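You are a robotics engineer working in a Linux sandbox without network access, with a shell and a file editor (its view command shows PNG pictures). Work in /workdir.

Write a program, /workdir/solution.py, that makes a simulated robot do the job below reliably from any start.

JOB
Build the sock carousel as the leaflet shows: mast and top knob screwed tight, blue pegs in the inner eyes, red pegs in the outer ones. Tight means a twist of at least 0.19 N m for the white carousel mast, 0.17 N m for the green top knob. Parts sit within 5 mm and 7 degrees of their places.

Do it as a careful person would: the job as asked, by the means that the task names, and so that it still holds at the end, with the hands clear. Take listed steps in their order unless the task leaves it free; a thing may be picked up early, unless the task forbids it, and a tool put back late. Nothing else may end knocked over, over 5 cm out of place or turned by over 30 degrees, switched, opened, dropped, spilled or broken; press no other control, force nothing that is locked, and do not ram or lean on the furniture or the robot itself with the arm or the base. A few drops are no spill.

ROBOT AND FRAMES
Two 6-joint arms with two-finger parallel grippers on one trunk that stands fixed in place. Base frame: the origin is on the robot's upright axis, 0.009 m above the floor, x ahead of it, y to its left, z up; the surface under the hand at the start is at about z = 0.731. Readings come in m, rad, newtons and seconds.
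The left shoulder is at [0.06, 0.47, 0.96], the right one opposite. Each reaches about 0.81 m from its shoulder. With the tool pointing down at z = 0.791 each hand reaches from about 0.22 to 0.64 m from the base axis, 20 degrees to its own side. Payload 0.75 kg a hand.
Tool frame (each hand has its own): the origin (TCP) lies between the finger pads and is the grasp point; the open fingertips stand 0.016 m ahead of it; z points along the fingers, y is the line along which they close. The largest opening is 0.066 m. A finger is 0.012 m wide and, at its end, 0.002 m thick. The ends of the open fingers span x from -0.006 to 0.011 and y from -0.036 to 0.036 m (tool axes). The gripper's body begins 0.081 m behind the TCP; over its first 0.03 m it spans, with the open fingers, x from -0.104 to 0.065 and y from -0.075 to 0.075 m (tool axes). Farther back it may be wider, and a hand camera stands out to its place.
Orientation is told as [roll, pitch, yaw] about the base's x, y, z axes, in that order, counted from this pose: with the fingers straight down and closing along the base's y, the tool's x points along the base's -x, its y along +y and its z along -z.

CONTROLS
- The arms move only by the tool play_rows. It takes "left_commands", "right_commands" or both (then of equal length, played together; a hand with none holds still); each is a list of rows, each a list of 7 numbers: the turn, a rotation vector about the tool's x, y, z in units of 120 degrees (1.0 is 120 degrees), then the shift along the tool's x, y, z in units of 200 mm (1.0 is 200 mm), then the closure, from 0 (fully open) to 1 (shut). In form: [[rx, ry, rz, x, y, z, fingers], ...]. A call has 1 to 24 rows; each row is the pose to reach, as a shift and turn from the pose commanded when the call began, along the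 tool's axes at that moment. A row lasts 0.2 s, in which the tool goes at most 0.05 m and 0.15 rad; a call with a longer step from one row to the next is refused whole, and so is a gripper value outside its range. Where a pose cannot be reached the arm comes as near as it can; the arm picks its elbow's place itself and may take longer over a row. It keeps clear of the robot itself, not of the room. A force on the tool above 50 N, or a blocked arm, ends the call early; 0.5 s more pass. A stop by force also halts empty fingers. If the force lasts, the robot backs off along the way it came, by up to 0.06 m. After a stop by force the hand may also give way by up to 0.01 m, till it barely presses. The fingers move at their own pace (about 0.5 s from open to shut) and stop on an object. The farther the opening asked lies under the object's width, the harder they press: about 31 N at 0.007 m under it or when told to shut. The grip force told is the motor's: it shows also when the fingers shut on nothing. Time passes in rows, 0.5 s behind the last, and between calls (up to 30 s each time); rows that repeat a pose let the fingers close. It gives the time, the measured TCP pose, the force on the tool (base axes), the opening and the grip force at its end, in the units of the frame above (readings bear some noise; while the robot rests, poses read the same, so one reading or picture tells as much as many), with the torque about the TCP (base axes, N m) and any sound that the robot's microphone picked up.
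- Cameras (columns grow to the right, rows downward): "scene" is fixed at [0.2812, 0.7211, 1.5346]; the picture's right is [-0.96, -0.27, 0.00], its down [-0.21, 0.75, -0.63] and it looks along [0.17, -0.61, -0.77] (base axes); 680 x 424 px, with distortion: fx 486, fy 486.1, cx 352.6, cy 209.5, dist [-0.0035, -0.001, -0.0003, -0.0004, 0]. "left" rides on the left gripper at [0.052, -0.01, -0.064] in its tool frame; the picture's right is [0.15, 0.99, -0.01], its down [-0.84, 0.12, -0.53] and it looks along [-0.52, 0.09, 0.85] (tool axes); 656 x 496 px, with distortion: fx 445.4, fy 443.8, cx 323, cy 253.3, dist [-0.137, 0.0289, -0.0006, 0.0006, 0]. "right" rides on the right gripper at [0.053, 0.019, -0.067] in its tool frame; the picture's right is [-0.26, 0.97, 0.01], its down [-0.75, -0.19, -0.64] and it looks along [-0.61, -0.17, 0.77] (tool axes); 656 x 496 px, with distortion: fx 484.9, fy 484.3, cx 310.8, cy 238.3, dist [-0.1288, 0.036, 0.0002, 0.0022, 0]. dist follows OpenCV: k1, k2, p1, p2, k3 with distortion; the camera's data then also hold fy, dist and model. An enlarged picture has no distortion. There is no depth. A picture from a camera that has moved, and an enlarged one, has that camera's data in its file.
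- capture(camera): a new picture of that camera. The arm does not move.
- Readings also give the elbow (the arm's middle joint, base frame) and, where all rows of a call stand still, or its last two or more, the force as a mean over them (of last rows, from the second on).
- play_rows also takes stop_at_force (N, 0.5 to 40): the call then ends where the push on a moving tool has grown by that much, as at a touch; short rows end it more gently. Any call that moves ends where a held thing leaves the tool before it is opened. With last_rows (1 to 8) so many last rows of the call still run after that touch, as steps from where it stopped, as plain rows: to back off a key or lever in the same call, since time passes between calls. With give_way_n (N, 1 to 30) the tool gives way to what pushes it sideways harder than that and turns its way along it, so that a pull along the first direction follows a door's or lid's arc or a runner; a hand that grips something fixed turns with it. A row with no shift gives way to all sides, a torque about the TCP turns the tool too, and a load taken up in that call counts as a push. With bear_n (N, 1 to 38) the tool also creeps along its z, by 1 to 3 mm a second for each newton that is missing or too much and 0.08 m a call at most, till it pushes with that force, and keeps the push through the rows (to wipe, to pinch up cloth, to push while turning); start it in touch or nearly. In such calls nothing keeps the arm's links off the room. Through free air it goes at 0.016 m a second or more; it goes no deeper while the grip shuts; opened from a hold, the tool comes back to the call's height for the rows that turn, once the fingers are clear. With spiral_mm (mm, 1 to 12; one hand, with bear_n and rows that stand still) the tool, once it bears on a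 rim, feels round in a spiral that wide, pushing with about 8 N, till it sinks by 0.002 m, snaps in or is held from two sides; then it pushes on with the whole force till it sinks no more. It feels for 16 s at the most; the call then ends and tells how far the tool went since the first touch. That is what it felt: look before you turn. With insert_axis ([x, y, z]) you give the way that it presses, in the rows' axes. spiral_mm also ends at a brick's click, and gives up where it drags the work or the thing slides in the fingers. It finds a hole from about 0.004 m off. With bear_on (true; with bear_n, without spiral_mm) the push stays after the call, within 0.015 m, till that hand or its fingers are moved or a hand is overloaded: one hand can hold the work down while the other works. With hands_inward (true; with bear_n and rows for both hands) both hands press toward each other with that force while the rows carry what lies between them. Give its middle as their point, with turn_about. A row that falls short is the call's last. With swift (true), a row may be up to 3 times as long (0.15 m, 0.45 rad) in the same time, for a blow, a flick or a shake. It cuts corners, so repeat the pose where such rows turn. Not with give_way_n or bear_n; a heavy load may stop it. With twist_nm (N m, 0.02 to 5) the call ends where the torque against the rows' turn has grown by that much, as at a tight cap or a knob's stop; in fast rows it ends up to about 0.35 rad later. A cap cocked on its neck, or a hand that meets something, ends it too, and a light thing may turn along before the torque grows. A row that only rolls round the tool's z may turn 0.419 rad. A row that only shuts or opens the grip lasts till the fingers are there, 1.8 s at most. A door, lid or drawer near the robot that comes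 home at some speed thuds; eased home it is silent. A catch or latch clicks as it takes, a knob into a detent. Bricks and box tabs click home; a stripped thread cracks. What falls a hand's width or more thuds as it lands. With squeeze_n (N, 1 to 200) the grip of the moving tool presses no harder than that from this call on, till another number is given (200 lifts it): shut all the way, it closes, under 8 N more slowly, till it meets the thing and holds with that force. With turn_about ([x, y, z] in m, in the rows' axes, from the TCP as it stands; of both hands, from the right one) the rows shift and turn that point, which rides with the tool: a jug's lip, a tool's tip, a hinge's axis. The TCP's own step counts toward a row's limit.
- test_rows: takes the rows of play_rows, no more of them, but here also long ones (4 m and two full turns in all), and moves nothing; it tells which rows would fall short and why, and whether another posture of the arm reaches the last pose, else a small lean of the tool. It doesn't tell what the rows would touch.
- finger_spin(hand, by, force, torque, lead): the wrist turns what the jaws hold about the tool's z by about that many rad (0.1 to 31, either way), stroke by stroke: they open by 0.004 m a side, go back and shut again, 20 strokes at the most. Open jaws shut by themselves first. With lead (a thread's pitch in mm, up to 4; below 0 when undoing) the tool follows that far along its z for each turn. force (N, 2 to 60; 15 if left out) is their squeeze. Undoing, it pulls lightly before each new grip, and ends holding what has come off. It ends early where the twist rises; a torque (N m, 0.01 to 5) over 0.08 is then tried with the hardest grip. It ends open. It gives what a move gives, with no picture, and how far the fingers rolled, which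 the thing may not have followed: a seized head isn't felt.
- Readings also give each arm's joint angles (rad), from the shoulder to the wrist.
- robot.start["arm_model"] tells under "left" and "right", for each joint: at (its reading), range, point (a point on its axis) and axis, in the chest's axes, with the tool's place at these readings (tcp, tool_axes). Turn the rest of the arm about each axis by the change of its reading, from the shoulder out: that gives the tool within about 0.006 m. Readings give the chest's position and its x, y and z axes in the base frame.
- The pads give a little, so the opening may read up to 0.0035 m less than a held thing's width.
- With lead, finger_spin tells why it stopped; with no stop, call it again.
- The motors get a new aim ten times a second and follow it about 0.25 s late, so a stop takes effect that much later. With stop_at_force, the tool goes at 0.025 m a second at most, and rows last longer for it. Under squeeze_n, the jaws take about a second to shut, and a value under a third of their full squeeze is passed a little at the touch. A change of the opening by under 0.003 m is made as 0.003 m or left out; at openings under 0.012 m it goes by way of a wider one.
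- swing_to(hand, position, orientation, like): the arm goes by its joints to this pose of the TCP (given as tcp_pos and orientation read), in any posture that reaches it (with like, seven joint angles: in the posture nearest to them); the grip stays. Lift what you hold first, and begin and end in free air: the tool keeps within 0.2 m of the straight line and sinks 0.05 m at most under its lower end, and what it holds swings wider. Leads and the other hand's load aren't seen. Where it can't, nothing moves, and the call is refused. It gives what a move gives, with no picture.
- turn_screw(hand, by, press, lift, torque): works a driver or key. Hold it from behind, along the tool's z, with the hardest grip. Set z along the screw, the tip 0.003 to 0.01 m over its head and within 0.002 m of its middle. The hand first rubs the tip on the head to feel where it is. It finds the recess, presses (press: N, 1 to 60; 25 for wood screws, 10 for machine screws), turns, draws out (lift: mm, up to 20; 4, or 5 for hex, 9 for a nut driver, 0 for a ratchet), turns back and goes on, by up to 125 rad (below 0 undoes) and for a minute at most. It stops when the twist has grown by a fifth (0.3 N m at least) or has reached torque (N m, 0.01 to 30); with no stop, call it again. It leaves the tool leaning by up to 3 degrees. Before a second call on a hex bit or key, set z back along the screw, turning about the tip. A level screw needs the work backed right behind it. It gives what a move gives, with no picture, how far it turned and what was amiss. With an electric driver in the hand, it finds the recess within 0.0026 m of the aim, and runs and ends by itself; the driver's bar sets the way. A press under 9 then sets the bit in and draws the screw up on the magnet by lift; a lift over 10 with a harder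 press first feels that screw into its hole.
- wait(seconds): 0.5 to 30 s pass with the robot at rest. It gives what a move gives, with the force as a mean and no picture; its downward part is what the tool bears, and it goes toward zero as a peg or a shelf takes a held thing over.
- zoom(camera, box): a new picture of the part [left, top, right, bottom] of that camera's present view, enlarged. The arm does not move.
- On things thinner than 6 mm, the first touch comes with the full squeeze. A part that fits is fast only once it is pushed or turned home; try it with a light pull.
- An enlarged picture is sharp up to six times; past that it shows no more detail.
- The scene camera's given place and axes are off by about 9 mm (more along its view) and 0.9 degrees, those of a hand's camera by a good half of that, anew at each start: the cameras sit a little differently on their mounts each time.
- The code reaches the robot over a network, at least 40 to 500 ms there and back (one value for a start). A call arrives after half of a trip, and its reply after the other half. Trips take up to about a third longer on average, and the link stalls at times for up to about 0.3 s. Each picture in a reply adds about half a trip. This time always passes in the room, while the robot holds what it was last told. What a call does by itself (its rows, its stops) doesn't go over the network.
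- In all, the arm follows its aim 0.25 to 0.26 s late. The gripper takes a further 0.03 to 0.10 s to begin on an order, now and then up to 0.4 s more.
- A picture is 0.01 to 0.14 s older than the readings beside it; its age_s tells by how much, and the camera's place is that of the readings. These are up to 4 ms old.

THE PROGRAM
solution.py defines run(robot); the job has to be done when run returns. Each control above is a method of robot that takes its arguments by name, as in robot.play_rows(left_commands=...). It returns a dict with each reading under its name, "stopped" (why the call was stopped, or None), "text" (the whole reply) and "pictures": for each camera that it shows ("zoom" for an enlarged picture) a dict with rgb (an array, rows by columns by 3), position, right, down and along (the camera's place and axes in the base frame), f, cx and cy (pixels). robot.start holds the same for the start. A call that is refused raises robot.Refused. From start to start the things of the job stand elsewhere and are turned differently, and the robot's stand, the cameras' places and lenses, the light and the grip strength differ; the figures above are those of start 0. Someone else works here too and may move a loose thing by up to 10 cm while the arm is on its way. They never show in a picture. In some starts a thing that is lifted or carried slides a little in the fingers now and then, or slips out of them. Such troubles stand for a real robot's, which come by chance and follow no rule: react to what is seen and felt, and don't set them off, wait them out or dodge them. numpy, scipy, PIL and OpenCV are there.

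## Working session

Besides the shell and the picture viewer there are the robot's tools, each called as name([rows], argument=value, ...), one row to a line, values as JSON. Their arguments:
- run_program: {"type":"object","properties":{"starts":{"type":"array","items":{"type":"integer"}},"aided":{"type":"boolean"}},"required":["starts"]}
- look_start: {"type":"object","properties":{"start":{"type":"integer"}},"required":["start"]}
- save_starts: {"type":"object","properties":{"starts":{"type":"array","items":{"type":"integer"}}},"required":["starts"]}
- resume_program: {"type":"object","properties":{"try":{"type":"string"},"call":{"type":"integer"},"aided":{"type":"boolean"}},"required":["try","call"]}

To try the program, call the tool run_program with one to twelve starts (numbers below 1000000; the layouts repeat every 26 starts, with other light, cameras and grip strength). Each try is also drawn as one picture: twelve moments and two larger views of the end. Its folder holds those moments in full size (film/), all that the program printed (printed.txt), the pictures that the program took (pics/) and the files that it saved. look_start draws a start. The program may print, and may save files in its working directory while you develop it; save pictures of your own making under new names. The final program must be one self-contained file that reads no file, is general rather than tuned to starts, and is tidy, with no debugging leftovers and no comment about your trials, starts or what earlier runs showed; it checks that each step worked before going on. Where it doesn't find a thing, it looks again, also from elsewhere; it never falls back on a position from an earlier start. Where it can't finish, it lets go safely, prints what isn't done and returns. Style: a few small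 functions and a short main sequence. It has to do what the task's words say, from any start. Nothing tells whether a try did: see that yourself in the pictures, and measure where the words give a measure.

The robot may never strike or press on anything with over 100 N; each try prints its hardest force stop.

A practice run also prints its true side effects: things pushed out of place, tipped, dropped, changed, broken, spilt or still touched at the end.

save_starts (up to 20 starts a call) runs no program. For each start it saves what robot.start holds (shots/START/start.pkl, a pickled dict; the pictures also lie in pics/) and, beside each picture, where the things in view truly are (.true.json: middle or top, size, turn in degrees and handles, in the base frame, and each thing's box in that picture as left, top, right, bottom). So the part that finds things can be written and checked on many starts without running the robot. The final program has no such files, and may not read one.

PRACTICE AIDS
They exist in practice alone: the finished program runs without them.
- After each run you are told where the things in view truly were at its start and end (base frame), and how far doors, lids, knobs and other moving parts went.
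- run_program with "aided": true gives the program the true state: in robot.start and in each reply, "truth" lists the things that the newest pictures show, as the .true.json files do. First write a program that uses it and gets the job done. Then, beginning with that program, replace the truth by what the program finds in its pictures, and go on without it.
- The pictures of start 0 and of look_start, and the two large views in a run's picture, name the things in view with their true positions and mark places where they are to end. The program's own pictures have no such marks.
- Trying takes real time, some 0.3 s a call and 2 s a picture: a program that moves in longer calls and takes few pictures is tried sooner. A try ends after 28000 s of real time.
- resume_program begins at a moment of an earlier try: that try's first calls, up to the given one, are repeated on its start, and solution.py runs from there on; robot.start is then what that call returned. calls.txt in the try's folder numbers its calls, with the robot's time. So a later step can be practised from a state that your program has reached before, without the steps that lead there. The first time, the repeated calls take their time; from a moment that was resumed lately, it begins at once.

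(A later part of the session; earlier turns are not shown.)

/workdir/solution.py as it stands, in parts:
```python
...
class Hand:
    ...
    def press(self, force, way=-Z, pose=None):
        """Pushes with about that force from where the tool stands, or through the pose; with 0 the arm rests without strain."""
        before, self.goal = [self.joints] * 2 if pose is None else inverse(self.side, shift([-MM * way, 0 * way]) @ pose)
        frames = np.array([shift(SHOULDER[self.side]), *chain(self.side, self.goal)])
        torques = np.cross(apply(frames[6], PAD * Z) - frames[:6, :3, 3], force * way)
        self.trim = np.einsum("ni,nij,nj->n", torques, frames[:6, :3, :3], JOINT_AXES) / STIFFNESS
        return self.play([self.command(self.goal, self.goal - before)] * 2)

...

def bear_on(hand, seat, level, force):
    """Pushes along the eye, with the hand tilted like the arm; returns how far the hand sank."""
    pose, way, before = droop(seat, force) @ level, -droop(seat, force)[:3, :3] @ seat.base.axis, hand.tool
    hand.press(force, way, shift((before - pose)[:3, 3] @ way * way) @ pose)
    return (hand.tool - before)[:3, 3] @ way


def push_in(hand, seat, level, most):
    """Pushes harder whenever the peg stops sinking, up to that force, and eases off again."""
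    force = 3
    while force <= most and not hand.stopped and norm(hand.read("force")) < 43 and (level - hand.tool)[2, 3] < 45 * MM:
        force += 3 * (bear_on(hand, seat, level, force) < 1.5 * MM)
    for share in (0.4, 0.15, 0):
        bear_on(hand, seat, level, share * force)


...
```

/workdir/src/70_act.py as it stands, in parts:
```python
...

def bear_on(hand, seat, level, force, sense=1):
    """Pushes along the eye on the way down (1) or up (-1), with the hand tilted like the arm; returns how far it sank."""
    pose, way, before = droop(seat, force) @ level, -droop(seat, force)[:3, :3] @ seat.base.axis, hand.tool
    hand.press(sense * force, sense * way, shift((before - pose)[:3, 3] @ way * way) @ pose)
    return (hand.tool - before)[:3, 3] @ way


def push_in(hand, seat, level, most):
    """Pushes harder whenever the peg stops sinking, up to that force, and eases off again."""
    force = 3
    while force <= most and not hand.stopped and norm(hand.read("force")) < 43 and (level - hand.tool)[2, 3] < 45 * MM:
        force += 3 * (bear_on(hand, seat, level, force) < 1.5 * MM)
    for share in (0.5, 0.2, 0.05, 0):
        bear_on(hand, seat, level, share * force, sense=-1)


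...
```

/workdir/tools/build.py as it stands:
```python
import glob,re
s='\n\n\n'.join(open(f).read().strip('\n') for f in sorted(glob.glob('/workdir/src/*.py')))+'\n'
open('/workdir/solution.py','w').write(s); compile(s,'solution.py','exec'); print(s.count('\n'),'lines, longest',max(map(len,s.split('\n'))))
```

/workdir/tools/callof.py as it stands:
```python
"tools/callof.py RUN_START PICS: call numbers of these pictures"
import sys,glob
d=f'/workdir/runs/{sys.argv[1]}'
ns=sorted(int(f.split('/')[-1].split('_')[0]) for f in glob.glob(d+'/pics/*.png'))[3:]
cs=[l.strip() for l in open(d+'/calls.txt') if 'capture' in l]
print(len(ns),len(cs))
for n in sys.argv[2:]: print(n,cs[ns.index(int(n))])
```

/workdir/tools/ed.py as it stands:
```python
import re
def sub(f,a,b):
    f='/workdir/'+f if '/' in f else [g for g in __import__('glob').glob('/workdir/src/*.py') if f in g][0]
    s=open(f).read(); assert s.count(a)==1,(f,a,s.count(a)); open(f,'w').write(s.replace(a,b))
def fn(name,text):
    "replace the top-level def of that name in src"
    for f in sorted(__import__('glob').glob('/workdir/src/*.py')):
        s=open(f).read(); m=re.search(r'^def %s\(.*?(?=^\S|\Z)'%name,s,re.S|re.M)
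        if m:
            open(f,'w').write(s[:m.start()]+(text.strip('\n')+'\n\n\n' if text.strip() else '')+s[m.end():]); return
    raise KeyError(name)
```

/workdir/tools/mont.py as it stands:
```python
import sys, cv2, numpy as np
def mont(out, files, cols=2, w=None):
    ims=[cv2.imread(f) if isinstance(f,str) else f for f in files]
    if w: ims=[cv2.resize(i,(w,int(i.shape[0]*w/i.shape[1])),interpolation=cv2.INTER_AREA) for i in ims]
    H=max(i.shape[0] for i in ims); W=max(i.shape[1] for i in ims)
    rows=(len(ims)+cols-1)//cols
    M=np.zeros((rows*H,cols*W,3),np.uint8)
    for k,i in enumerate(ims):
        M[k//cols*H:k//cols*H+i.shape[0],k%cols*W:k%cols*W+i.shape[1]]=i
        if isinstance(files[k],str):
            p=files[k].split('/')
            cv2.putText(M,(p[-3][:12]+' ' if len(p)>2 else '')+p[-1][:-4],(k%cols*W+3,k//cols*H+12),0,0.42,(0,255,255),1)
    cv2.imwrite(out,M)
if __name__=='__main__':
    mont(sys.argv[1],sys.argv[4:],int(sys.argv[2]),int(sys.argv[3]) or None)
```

```bash
cd /workdir
python - <<'E'
import sys; sys.path[:0]=['tools']
from ed import *
sub('70_','''def bear_on(hand, seat, level, force, sense=1):
    """Pushes along the eye on the way down (1) or up (-1), with the hand tilted like the arm; returns how far it sank."""''','''def bear_on(hand, seat, level, force):
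    """Pushes along the eye, with the hand tilted like the arm; returns how far the hand sank."""''')
sub('70_','hand.press(sense * force, sense * way, shift','hand.press(force, way, shift')
sub('70_','''    for share in (0.5, 0.2, 0.05, 0):
        bear_on(hand, seat, level, share * force, sense=-1)''','''    for share in (0.4, 0.15, 0):
        bear_on(hand, seat, level, share * force)''')
E
python tools/build.py; cp solution.py /tmp/solution_v5.py; diff /tmp/solution_v4.py solution.py; python -m pyflakes solution.py 2>&1 | head
(OMP_NUM_THREADS=1 timeout 280 python dev/mock.py 16 2>&1 | tail -3 | cut -c1-250) & (OMP_NUM_THREADS=1 timeout 280 python dev/mock.py 19 2>&1 | tail -3 | cut -c1-250); wait
```

```text
1899 lines, longest 145
1406,1407c1406,1410
< def plan_lead(bench, parts, ways, motions):
<     """The best of these ways to grip one of these parts of the carousel and lead it through the motions."""
---
> def plan_lead(bench, parts, ways, motions, twist=0 * Z):
>     """The best of these ways to grip one of these parts of the carousel and lead it through the motions.
> 
>     The fingers cannot twist a part about their own line, so that line is kept across the given twist.
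>     """
1412c1415
<         costs += effort(bench, hand, motions @ poses[:, None], width + PLAY, bench.built)
---
>         costs += effort(bench, hand, motions @ poses[:, None], width + PLAY, bench.built) + 4 * (poses[:, :3, 1] @ unit(twist)) ** 2
1696c1699
< SCREW_GRIPS = {MAST: (133, 34 * MM), KNOB: (12, 29 * MM)}
---
> SCREW_GRIPS = {MAST: (133, 34 * MM), KNOB: (17, 29 * MM)}
1698c1701
< FULL_TWIST, LEAST_TWIST = 0.5, 0.26
---
> FULL_TWIST, LEAST_TWIST = 0.41, 0.3
1725,1733c1728,1741
<     """Bears down, so that the foot does not turn along, and twists in small steps; returns whether it got tight."""
<     hand.press(24)
<     twists = []
<     for q in hand.goal + np.outer(np.arange(1, 60) * 0.015, ROLL):
<         hand.follow([q] * 3)
<         twists.append(hand.read("ft_torque")[2])
<         if twists[-1] > FULL_TWIST:
<             return True
<     return np.mean(twists[-8:]) > LEAST_TWIST
---
>     """Twists in small steps, bearing down so that the foot does not turn along; returns the greatest twist.
> 
>     It ends early if the fingers slide down, since their tips would jam in the knob's flange.
>     """
>     height, twists, most = hand.tool[2, 3], [0, 0], 0
>     for force, count in ((11, 40), (20, 25)):
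>         hand.press(force)
>         for q in hand.goal + np.outer(np.arange(1, count + 1) * 0.015, ROLL):
>             hand.follow([q] * 3)
>             twists.append(hand.read("ft_torque")[2])
>             most = max(most, np.mean(twists[-3:]))
>             if most > FULL_TWIST or hand.tool[2, 3] < height - 4 * MM:
>                 return most
>     return most
1748c1756
<     is_tight = pull_tight(hand)
---
>     is_tight = pull_tight(hand) > LEAST_TWIST
1775a1784,1791
> def lean(peg, seat):
>     return np.cross(unit(seat.base.axis + Z), peg.axis)
> 
> 
> def plan_press(bench, peg, seat, to_right_it):
>     return plan_lead(bench, [peg], PRESS_GRIPS, droop(seat, [0, 15]) @ shift(-15 * MM * Z), to_right_it * lean(peg, seat))
> 
> 
1777,1783c1793,1798
<     """The eye grips the peg: it is pushed in as gently as will do, and set straight."""
<     for pushes in range(5):
<         if (peg.pose - seat.base.place(seat.pose))[2, 3] > 2.6 * MM:
<             bench.peg_force = min(bench.peg_force + 6 * (pushes > 0), 36)
<         elif angle_between(peg.axis, seat.base.axis + Z) < (3.5 + 0.3 * pushes) * DEG:
<             break
<         move = turn_to_suit(bench, lambda: plan_lead(bench, [peg], PRESS_GRIPS, droop(seat, [0, 15]) @ shift(-15 * MM * Z)))
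---
>     """The eye grips the peg: it is pushed in as gently as will do, and then set straight."""
>     for tries in range(6):
>         is_down = (peg.pose - seat.base.place(seat.pose))[2, 3] < 2.6 * MM
>         if is_down and norm(lean(peg, seat)) < (3.5 + 0.2 * (tries + bench.setbacks)) * DEG:
>             return
>         move = turn_to_suit(bench, lambda: plan_press(bench, peg, seat, is_down or tries > 0))
1788c1803,1807
<         push_in(hand, seat, level, bench.peg_force)
---
>         if is_down:
>             hand.slide(about(peg.point(z=56), turn(lean(peg, seat), -1.2)) @ hand.tool)
>         else:
>             bench.peg_force = min(bench.peg_force + 6 * (tries > 0), 36)
>             push_in(hand, seat, level, bench.peg_force)
1792,1793c1811
<     if not sits_in(peg, seat.base.place(seat.pose)):
<         raise Failed("the peg would not go home")
---
>     raise Failed("the peg would not go home")
python3.13: No module named pyflakes
19 (539 589) (491 571) m:R10/0.2 c:L0/1.5 h:L10/0.2 a:L0/1.4 a:L-0/1.4 a:L0/1.5 SPIN45 a:L0/1.6 k:R18/0.4 b:R10/0.2 b:R18/0.4 b:R25/0.6 b:R37/1.0 r:R10/0.2 r:R31/0.7 r:R18/0.9 r:R45/1.3 The carousel is built.
| sim 1399 calls 669 pics 195 cpu 30
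16 (617 623) (502 609) m:R31/0.5 c:L10/0.3 h:L10/0.2 a:L0/1.2 a:L0/1.2 a:L-0/1.5 SPIN-45 a:L-0/1.3 k:R25/1.0 b:R10/0.2 b:R25/0.6 b:R37/0.8 b:R45/1.2 r:R10/0.2 r:R37/1.0 SPIN90 r:R10/0.2 SPIN90 r:R10/0.2 The carousel is built.
| sim 1483 calls 705 pics 213 cpu 36
```

run_program(starts=[224,225,226,227])

```text
start 224: the program ran to its end; ended at 3094 s after 1443 calls; force stops 0; side effects: sc tray pegs was pushed out of place; picture: runs/056_start224/film.png
truly, at the start (base frame, m): weighted carousel foot middle [0.453, 0.009, 0.753], turned -100.0 degrees; black thrust collar middle [0.529, 0.231, 0.739], turned -168.0 degrees; green square hub middle [0.533, 0.324, 0.748], turned 71.0 degrees; white carousel arm middle [0.322, 0.266, 0.751], turned -81.0 degrees; blue swivel peg middle [0.392, -0.182, 0.773], turned 39.0 degrees; red swivel peg middle [0.424, -0.317, 0.773], turned 21.0 degrees; white carousel arm middle [0.371, 0.273, 0.749], turned 99.0 degrees; blue swivel peg middle [0.403, -0.227, 0.773], turned 177.0 degrees; red swivel peg middle [0.487, -0.207, 0.773], turned -157.0 degrees; white carousel arm middle [0.418, 0.281, 0.749], turned 100.0 degrees; blue swivel peg middle [0.414, -0.272, 0.773], turned 25.0 degrees; red swivel peg middle [0.476, -0.162, 0.773], turned -168.0 degrees; white carousel arm middle [0.458, 0.28, 0.75], turned 88.0 degrees; blue swivel peg middle [0.498, -0.252, 0.773], turned -62.0 degrees; red swivel peg middle [0.508, -0.297, 0.773], turned -77.0 degrees; white carousel mast middle [0.607, -0.257, 0.827], turned 138.0 degrees
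truly, at the end (base frame, m): weighted carousel foot middle [0.336, 0.066, 0.753], turned -105.0 degrees; green square hub middle [0.336, 0.066, 0.915], turned 94.0 degrees; white carousel arm middle [0.331, 0.141, 0.92], turned 94.0 degrees; blue swivel peg middle [0.408, 0.071, 0.914], turned 158.0 degrees; red swivel peg middle [0.344, -0.056, 0.913], turned -84.0 degrees; white carousel arm middle [0.341, -0.008, 0.92], turned -86.0 degrees; blue swivel peg middle [0.263, 0.061, 0.914], turned -73.0 degrees; white carousel arm middle [0.41, 0.072, 0.92], turned 4.0 degrees; blue swivel peg middle [0.331, 0.139, 0.914], turned -87.0 degrees; red swivel peg middle [0.327, 0.189, 0.912], turned -138.0 degrees; white carousel arm middle [0.261, 0.061, 0.921], turned -176.0 degrees; blue swivel peg middle [0.341, -0.006, 0.914], turned 35.0 degrees; red swivel peg middle [0.459, 0.075, 0.912], turned -32.0 degrees; white carousel mast middle [0.336, 0.066, 0.856], turned 91.0 degrees; green top knob middle [0.336, 0.066, 0.951], turned -7.0 degrees
Setback (blue pegs): a part is not where it was
Setback (blue pegs): a part is not where it was
The carousel is built.

start 225: the program ran to its end; ended at 2719 s after 1402 calls; force stops 0; side effects: none; picture: runs/056_start225/film.png
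truly, at the start (base frame, m): weighted carousel foot middle [0.494, 0.05, 0.772], turned -172.0 degrees; black thrust collar middle [0.584, 0.198, 0.758], turned 34.0 degrees; green square hub middle [0.612, 0.279, 0.767], turned 144.0 degrees; white carousel arm middle [0.394, 0.319, 0.77], turned -105.0 degrees; blue swivel peg middle [0.348, -0.295, 0.793], turned -130.0 degrees; red swivel peg middle [0.275, -0.221, 0.793], turned -73.0 degrees; white carousel arm middle [0.436, 0.312, 0.768], turned 68.0 degrees; blue swivel peg middle [0.29, -0.175, 0.793], turned -159.0 degrees; red swivel peg middle [0.377, -0.201, 0.793], turned -105.0 degrees; white carousel arm middle [0.498, 0.303, 0.768], turned 74.0 degrees; blue swivel peg middle [0.391, -0.155, 0.793], turned -69.0 degrees; red swivel peg middle [0.363, -0.248, 0.793], turned 81.0 degrees; white carousel arm middle [0.54, 0.294, 0.767], turned 79.0 degrees; blue swivel peg middle [0.261, -0.268, 0.793], turned -17.0 degrees; red swivel peg middle [0.304, -0.128, 0.793], turned 32.0 degrees; white carousel mast middle [0.275, -0.334, 0.765], turned 58.0 degrees
truly, at the end (base frame, m): weighted carousel foot middle [0.349, 0.055, 0.772], turned -167.0 degrees; green square hub middle [0.35, 0.056, 0.944], turned 161.0 degrees; white carousel arm middle [0.424, 0.03, 0.95], turned -19.0 degrees; blue swivel peg middle [0.376, 0.128, 0.943], turned -162.0 degrees; red swivel peg middle [0.307, -0.067, 0.94], turned -70.0 degrees; white carousel arm middle [0.276, 0.082, 0.95], turned 161.0 degrees; blue swivel peg middle [0.422, 0.031, 0.942], turned -36.0 degrees; red swivel peg middle [0.473, 0.013, 0.941], turned 27.0 degrees; white carousel arm middle [0.324, -0.019, 0.95], turned -109.0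 degrees; blue swivel peg middle [0.325, -0.017, 0.943], turned -64.0 degrees; red swivel peg middle [0.393, 0.178, 0.94], turned 56.0 degrees; white carousel arm middle [0.376, 0.13, 0.95], turned 71.0 degrees; blue swivel peg middle [0.277, 0.081, 0.943], turned -76.0 degrees; red swivel peg middle [0.226, 0.099, 0.941], turned 141.0 degrees; white carousel mast middle [0.349, 0.055, 0.882], turned -74.0 degrees; green top knob middle [0.349, 0.055, 0.982], turned -21.0 degrees
Setback (blue pegs): a pose is out of reach
Setback (red pegs): a part is not where it was
The carousel is built.

start 226: the program ran to its end; ended at 2949 s after 1490 calls; force stops 0; side effects: none; picture: runs/056_start226/film.png
truly, at the start (base frame, m): weighted carousel foot middle [0.503, 0.107, 0.755], turned 165.0 degrees; black thrust collar middle [0.539, 0.316, 0.74], turned 21.0 degrees; green square hub middle [0.494, 0.435, 0.75], turned 114.0 degrees; white carousel arm middle [0.302, 0.299, 0.753], turned 109.0 degrees; blue swivel peg middle [0.423, -0.155, 0.776], turned -66.0 degrees; red swivel peg middle [0.507, -0.118, 0.776], turned -66.0 degrees; white carousel arm middle [0.338, 0.351, 0.749], turned 95.0 degrees; blue swivel peg middle [0.431, -0.224, 0.772], turned -98.0 degrees; red swivel peg middle [0.527, -0.163, 0.776], turned -66.0 degrees; white carousel arm middle [0.396, 0.345, 0.751], turned 114.0 degrees; blue swivel peg middle [0.463, -0.245, 0.776], turned -66.0 degrees; red swivel peg middle [0.547, -0.208, 0.776], turned -66.0 degrees; white carousel arm middle [0.446, 0.345, 0.753], turned 112.0 degrees; blue swivel peg middle [0.539, -0.258, 0.772], turned -34.0 degrees; red swivel peg middle [0.483, -0.29, 0.776],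 turned 127.0 degrees; white carousel mast middle [0.622, -0.298, 0.747], turned -160.0 degrees
truly, at the end (base frame, m): weighted carousel foot middle [0.369, 0.069, 0.755], turned 169.0 degrees; green square hub middle [0.369, 0.07, 0.927], turned 111.0 degrees; white carousel arm middle [0.443, 0.098, 0.933], turned 21.0 degrees; blue swivel peg middle [0.297, 0.042, 0.926], turned -71.0 degrees; red swivel peg middle [0.416, -0.053, 0.924], turned -54.0 degrees; white carousel arm middle [0.397, -0.004, 0.933], turned -69.0 degrees; blue swivel peg middle [0.342, 0.141, 0.925], turned 75.0 degrees; red swivel peg middle [0.491, 0.117, 0.923], turned 96.0 degrees; white carousel arm middle [0.341, 0.144, 0.933], turned 111.0 degrees; blue swivel peg middle [0.442, 0.097, 0.926], turned -93.0 degrees; red swivel peg middle [0.247, 0.024, 0.925], turned 89.0 degrees; white carousel arm middle [0.295, 0.042, 0.933], turned -159.0 degrees; blue swivel peg middle [0.397, -0.002, 0.925], turned 34.0 degrees; red swivel peg middle [0.323, 0.192, 0.924], turned 11.0 degrees; white carousel mast middle [0.369, 0.069, 0.864], turned 123.0 degrees; green top knob middle [0.369, 0.069, 0.965], turned -2.0 degrees
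Setback (white arms): a part is not where it was
Setback (white arms): a part is not where it was
The carousel is built.

start 227: the program ran to its end; ended at 2319 s after 1321 calls; force stops 0; side effects: none; picture: runs/056_start227/film.png
truly, at the start (base frame, m): weighted carousel foot middle [0.372, 0.031, 0.759], turned -70.0 degrees; black thrust collar middle [0.494, 0.257, 0.746], turned -146.0 degrees; green square hub middle [0.485, 0.348, 0.755], turned 129.0 degrees; white carousel arm middle [0.28, 0.32, 0.757], turned -93.0 degrees; blue swivel peg middle [0.25, -0.134, 0.778], turned -92.0 degrees; red swivel peg middle [0.334, -0.137, 0.778], turned 0.0 degrees; white carousel arm middle [0.326, 0.326, 0.755], turned 78.0 degrees; blue swivel peg middle [0.249, -0.179, 0.778], turned -92.0 degrees; red swivel peg middle [0.246, -0.267, 0.778], turned -154.0 degrees; white carousel arm middle [0.372, 0.315, 0.757], turned -93.0 degrees; blue swivel peg middle [0.248, -0.223, 0.778], turned -92.0 degrees; red swivel peg middle [0.331, -0.226, 0.778], turned 0.0 degrees; white carousel arm middle [0.433, 0.246, 0.749], turned -105.0 degrees; blue swivel peg middle [0.355, -0.168, 0.775], turned -102.0 degrees; red swivel peg middle [0.307, -0.287, 0.775], turned -34.0 degrees; white carousel mast middle [0.409, -0.276, 0.831], turned -24.0 degrees
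truly, at the end (base frame, m): weighted carousel foot middle [0.282, 0.015, 0.759], turned -46.0 degrees; green square hub middle [0.282, 0.014, 0.916], turned 59.0 degrees; white carousel arm middle [0.22, 0.051, 0.921], turned 149.0 degrees; blue swivel peg middle [0.317, 0.075, 0.914], turned -151.0 degrees; red swivel peg middle [0.222, -0.088, 0.912], turned 50.0 degrees; white carousel arm middle [0.343, -0.022, 0.921], turned -31.0 degrees; blue swivel peg middle [0.342, -0.021, 0.914], turned 155.0 degrees; red swivel peg middle [0.342, 0.117, 0.913], turned 104.0 degrees; white carousel arm middle [0.245, -0.047, 0.921], turned -121.0 degrees; red swivel peg middle [0.384, -0.046, 0.912], turned -43.0 degrees; white carousel arm middle [0.318, 0.076, 0.921], turned 59.0 degrees; blue swivel peg middle [0.246, -0.045, 0.914], turned -108.0 degrees; green top knob middle [0.282, 0.015, 0.95], turned -119.0 degrees; carousel arm tray middle [0.391, 0.312, 0.751], turned -93.0 degrees
Setback (white mast): the carousel is not where it was
The carousel is built.
```

```bash
cd /workdir
cat tools/before.py tools/span.py; python tools/before.py 056_start224; ls runs/056_start224/pics | wc -l; head -3 runs/056_start224/calls.txt
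```

```text
"tools/before.py RUN_START: the pictures just before each repeated survey (i.e. each setback)"
import sys,glob,json,numpy as np
fs=sorted(glob.glob(f'/workdir/runs/{sys.argv[1]}/pics/*.png'),key=lambda f:int(f.split('/')[-1].split('_')[0]))[3:]
J=[json.load(open(f[:-3]+'json')) for f in fs]; V=np.array([np.r_[np.array(j['position'])*4,j['along'],j['right']] for j in J])
i=24
while i<len(fs)-3:
    if any(np.linalg.norm(V[i:i+3]-V[k:k+3],axis=1).max()<.75 for k in (0,12)):
        print(' '.join(f.split('/')[-1][:-4] for f in fs[i-3:i])); i+=20
    i+=1
"tools/span.py RUN_START A B [cols width]: montage of the pictures numbered A..B -> view/a.png"
import sys,glob,json,subprocess,numpy as np
fs=sorted(glob.glob(f'/workdir/runs/{sys.argv[1]}/pics/*.png'),key=lambda f:int(f.split('/')[-1].split('_')[0]))
fs=[f for f in fs if int(sys.argv[2])<=int(f.split('/')[-1].split('_')[0])<=int(sys.argv[3])]
for f in fs:
    j=json.load(open(f[:-3]+'json')); print(f.split('/')[-1][:-4],np.round(j['position'],3),np.round(j['along'],2))
subprocess.run(['python','/workdir/tools/mont.py','/workdir/view/'+(sys.argv[6] if len(sys.argv)>6 else 'a')+'.png',*(sys.argv[4:6] or ['4','400']),*fs])
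803_right 805_right 810_right
898_left 901_left 904_left
636
1 1.9 s play_rows
2 4.2 s play_rows
3 8.8 s play_rows
```

View /workdir/runs/056_start224/film.png

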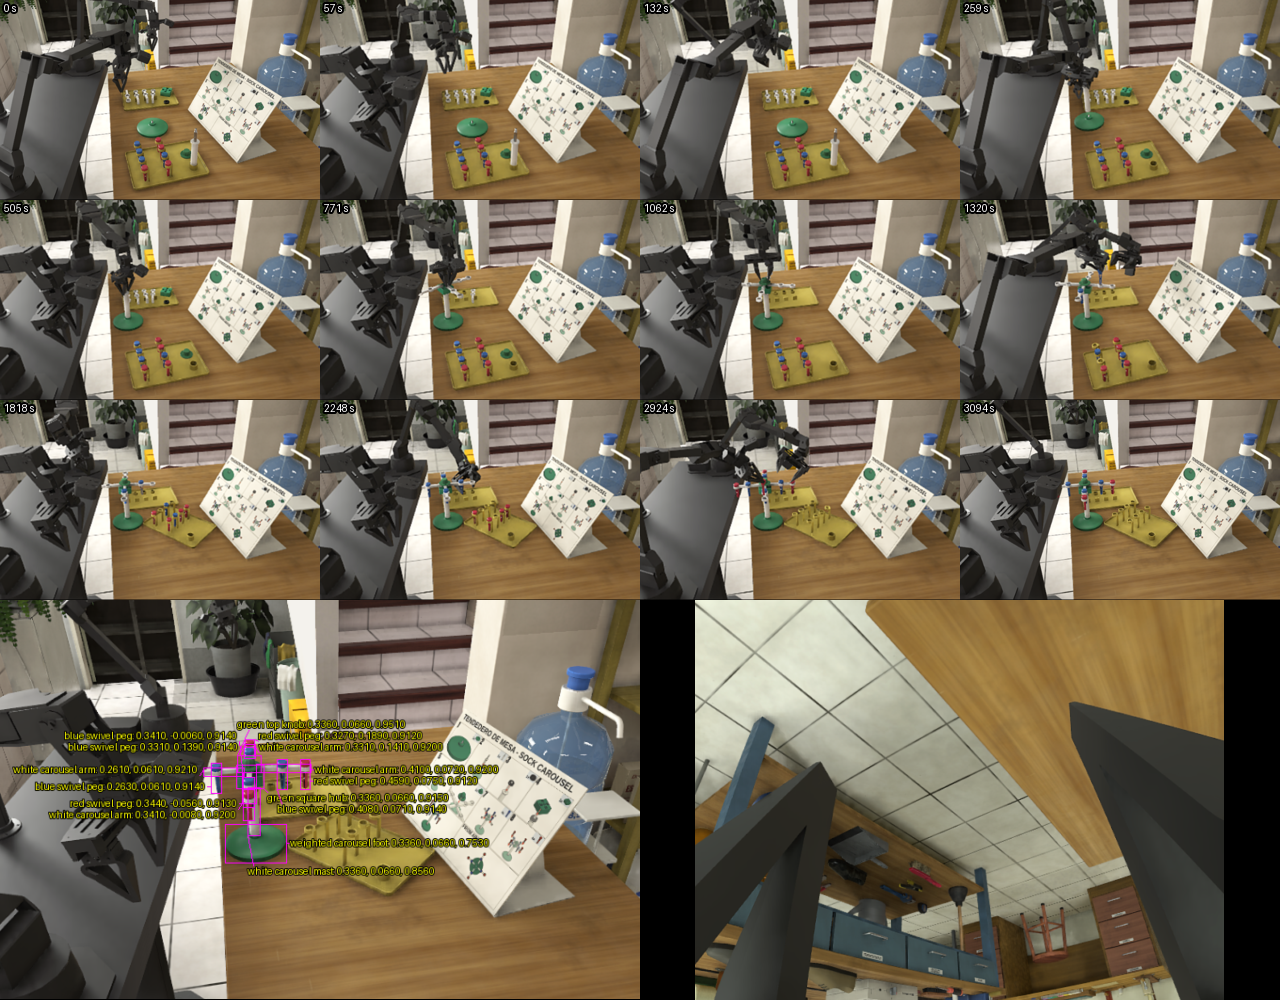

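```bash
cd /workdir; python tools/span.py 056_start224 755 810 5 320; python tools/callof.py 056_start224 803 805 810
```

```text
767_left [0.344 0.102 1.045] [ 0.69 -0.35 -0.63]
770_left [0.417 0.153 1.064] [-0.01 -0.77 -0.64]
772_left [0.415 0.142 1.031] [-0.01 -0.77 -0.64]
796_left [0.428 0.145 1.038] [-0.06 -0.75 -0.66]
803_right [ 0.559 -0.375  0.866] [-0.44  0.89 -0.08]
805_right [ 0.539 -0.353  0.839] [-0.44  0.9  -0.06]
810_right [ 0.531 -0.341  0.906] [-0.45  0.89 -0.07]
315 315
803 743 1467.8 s capture
805 745 1470.2 s capture
810 750 1477.4 s capture
```

View /workdir/view/a.png

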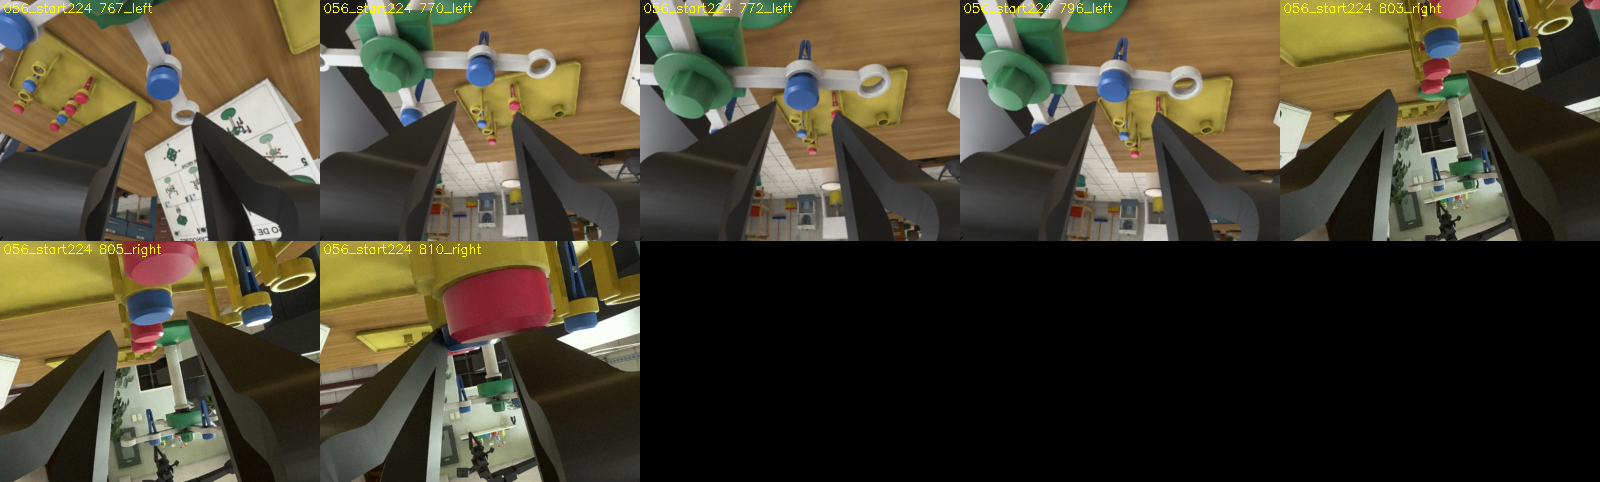

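```bash
cd /workdir; python tools/span.py 056_start224 811 862 5 320 | head -30; sed -n 740,790p runs/056_start224/calls.txt | tr '\n' ';'; python tools/mont.py view/b.png 2 656 runs/056_start224/pics/805_right.png runs/056_start224/pics/810_right.png
```

```text
815_left [0.218 0.584 1.133] [ 0.27 -0.31 -0.91]
818_left [0.366 0.44  1.178] [ 0.1  -0.46 -0.88]
821_left [0.321 0.153 1.16 ] [ 0.2  -0.24 -0.95]
824_left [0.327 0.33  1.163] [ 0.32  0.21 -0.93]
827_left [0.393 0.221 1.128] [ 0.06 -0.45 -0.89]
830_left [0.226 0.392 1.136] [ 0.32  0.28 -0.91]
833_left [0.194 0.296 1.128] [ 0.67  0.02 -0.75]
836_left [0.32  0.257 1.174] [ 0.26  0.42 -0.87]
838_left [ 0.318 -0.04   1.17 ] [ 0.67  0.06 -0.74]
841_left [0.151 0.195 1.09 ] [ 0.28 -0.26 -0.93]
846_left [0.369 0.316 1.152] [ 0.09 -0.28 -0.96]
849_left [0.514 0.42  1.145] [-0.5  -0.1  -0.86]
855_right [0.292 0.051 1.043] [ 0.48  0.87 -0.14]
740 1464.8 s play_rows;741 1466.4 s play_rows;742 1467.4 s swing_to;743 1467.8 s capture;744 1469.9 s play_rows;745 1470.2 s capture;746 1472.2 s play_rows;747 1473.2 s play_rows;748 1474.4 s play_rows;749 1477.1 s play_rows;750 1477.4 s capture;751 1483.6 s play_rows;752 1484.7 s swing_to;753 1488.7 s play_rows;754 1489.7 s swing_to;755 1490.1 s capture;756 1493.3 s play_rows;757 1494.3 s swing_to;758 1494.7 s capture;759 1500.3 s play_rows;760 1501.3 s swing_to;761 1501.7 s capture;762 1506.7 s play_rows;763 1507.7 s swing_to;764 1508.1 s capture;765 1511.3 s play_rows;766 1512.4 s swing_to;767 1512.7 s capture;768 1517.3 s play_rows;769 1518.4 s swing_to;770 1518.8 s capture;771 1521.2 s play_rows;772 1522.3 s swing_to;773 1522.7 s capture;774 1525.7 s play_rows;775 1526.7 s swing_to;776 1527.0 s capture;777 1531.1 s play_rows;778 1531.4 s capture;779 1535.0 s play_rows;780 1536.1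 s swing_to;781 1536.4 s capture;782 1542.3 s play_rows;783 1543.5 s play_rows;784 1544.6 s swing_to;785 1544.9 s capture;786 1547.8 s play_rows;787 1548.8 s swing_to;788 1549.1 s capture;789 1559.5 s play_rows;790 1560.8 s play_rows;
```

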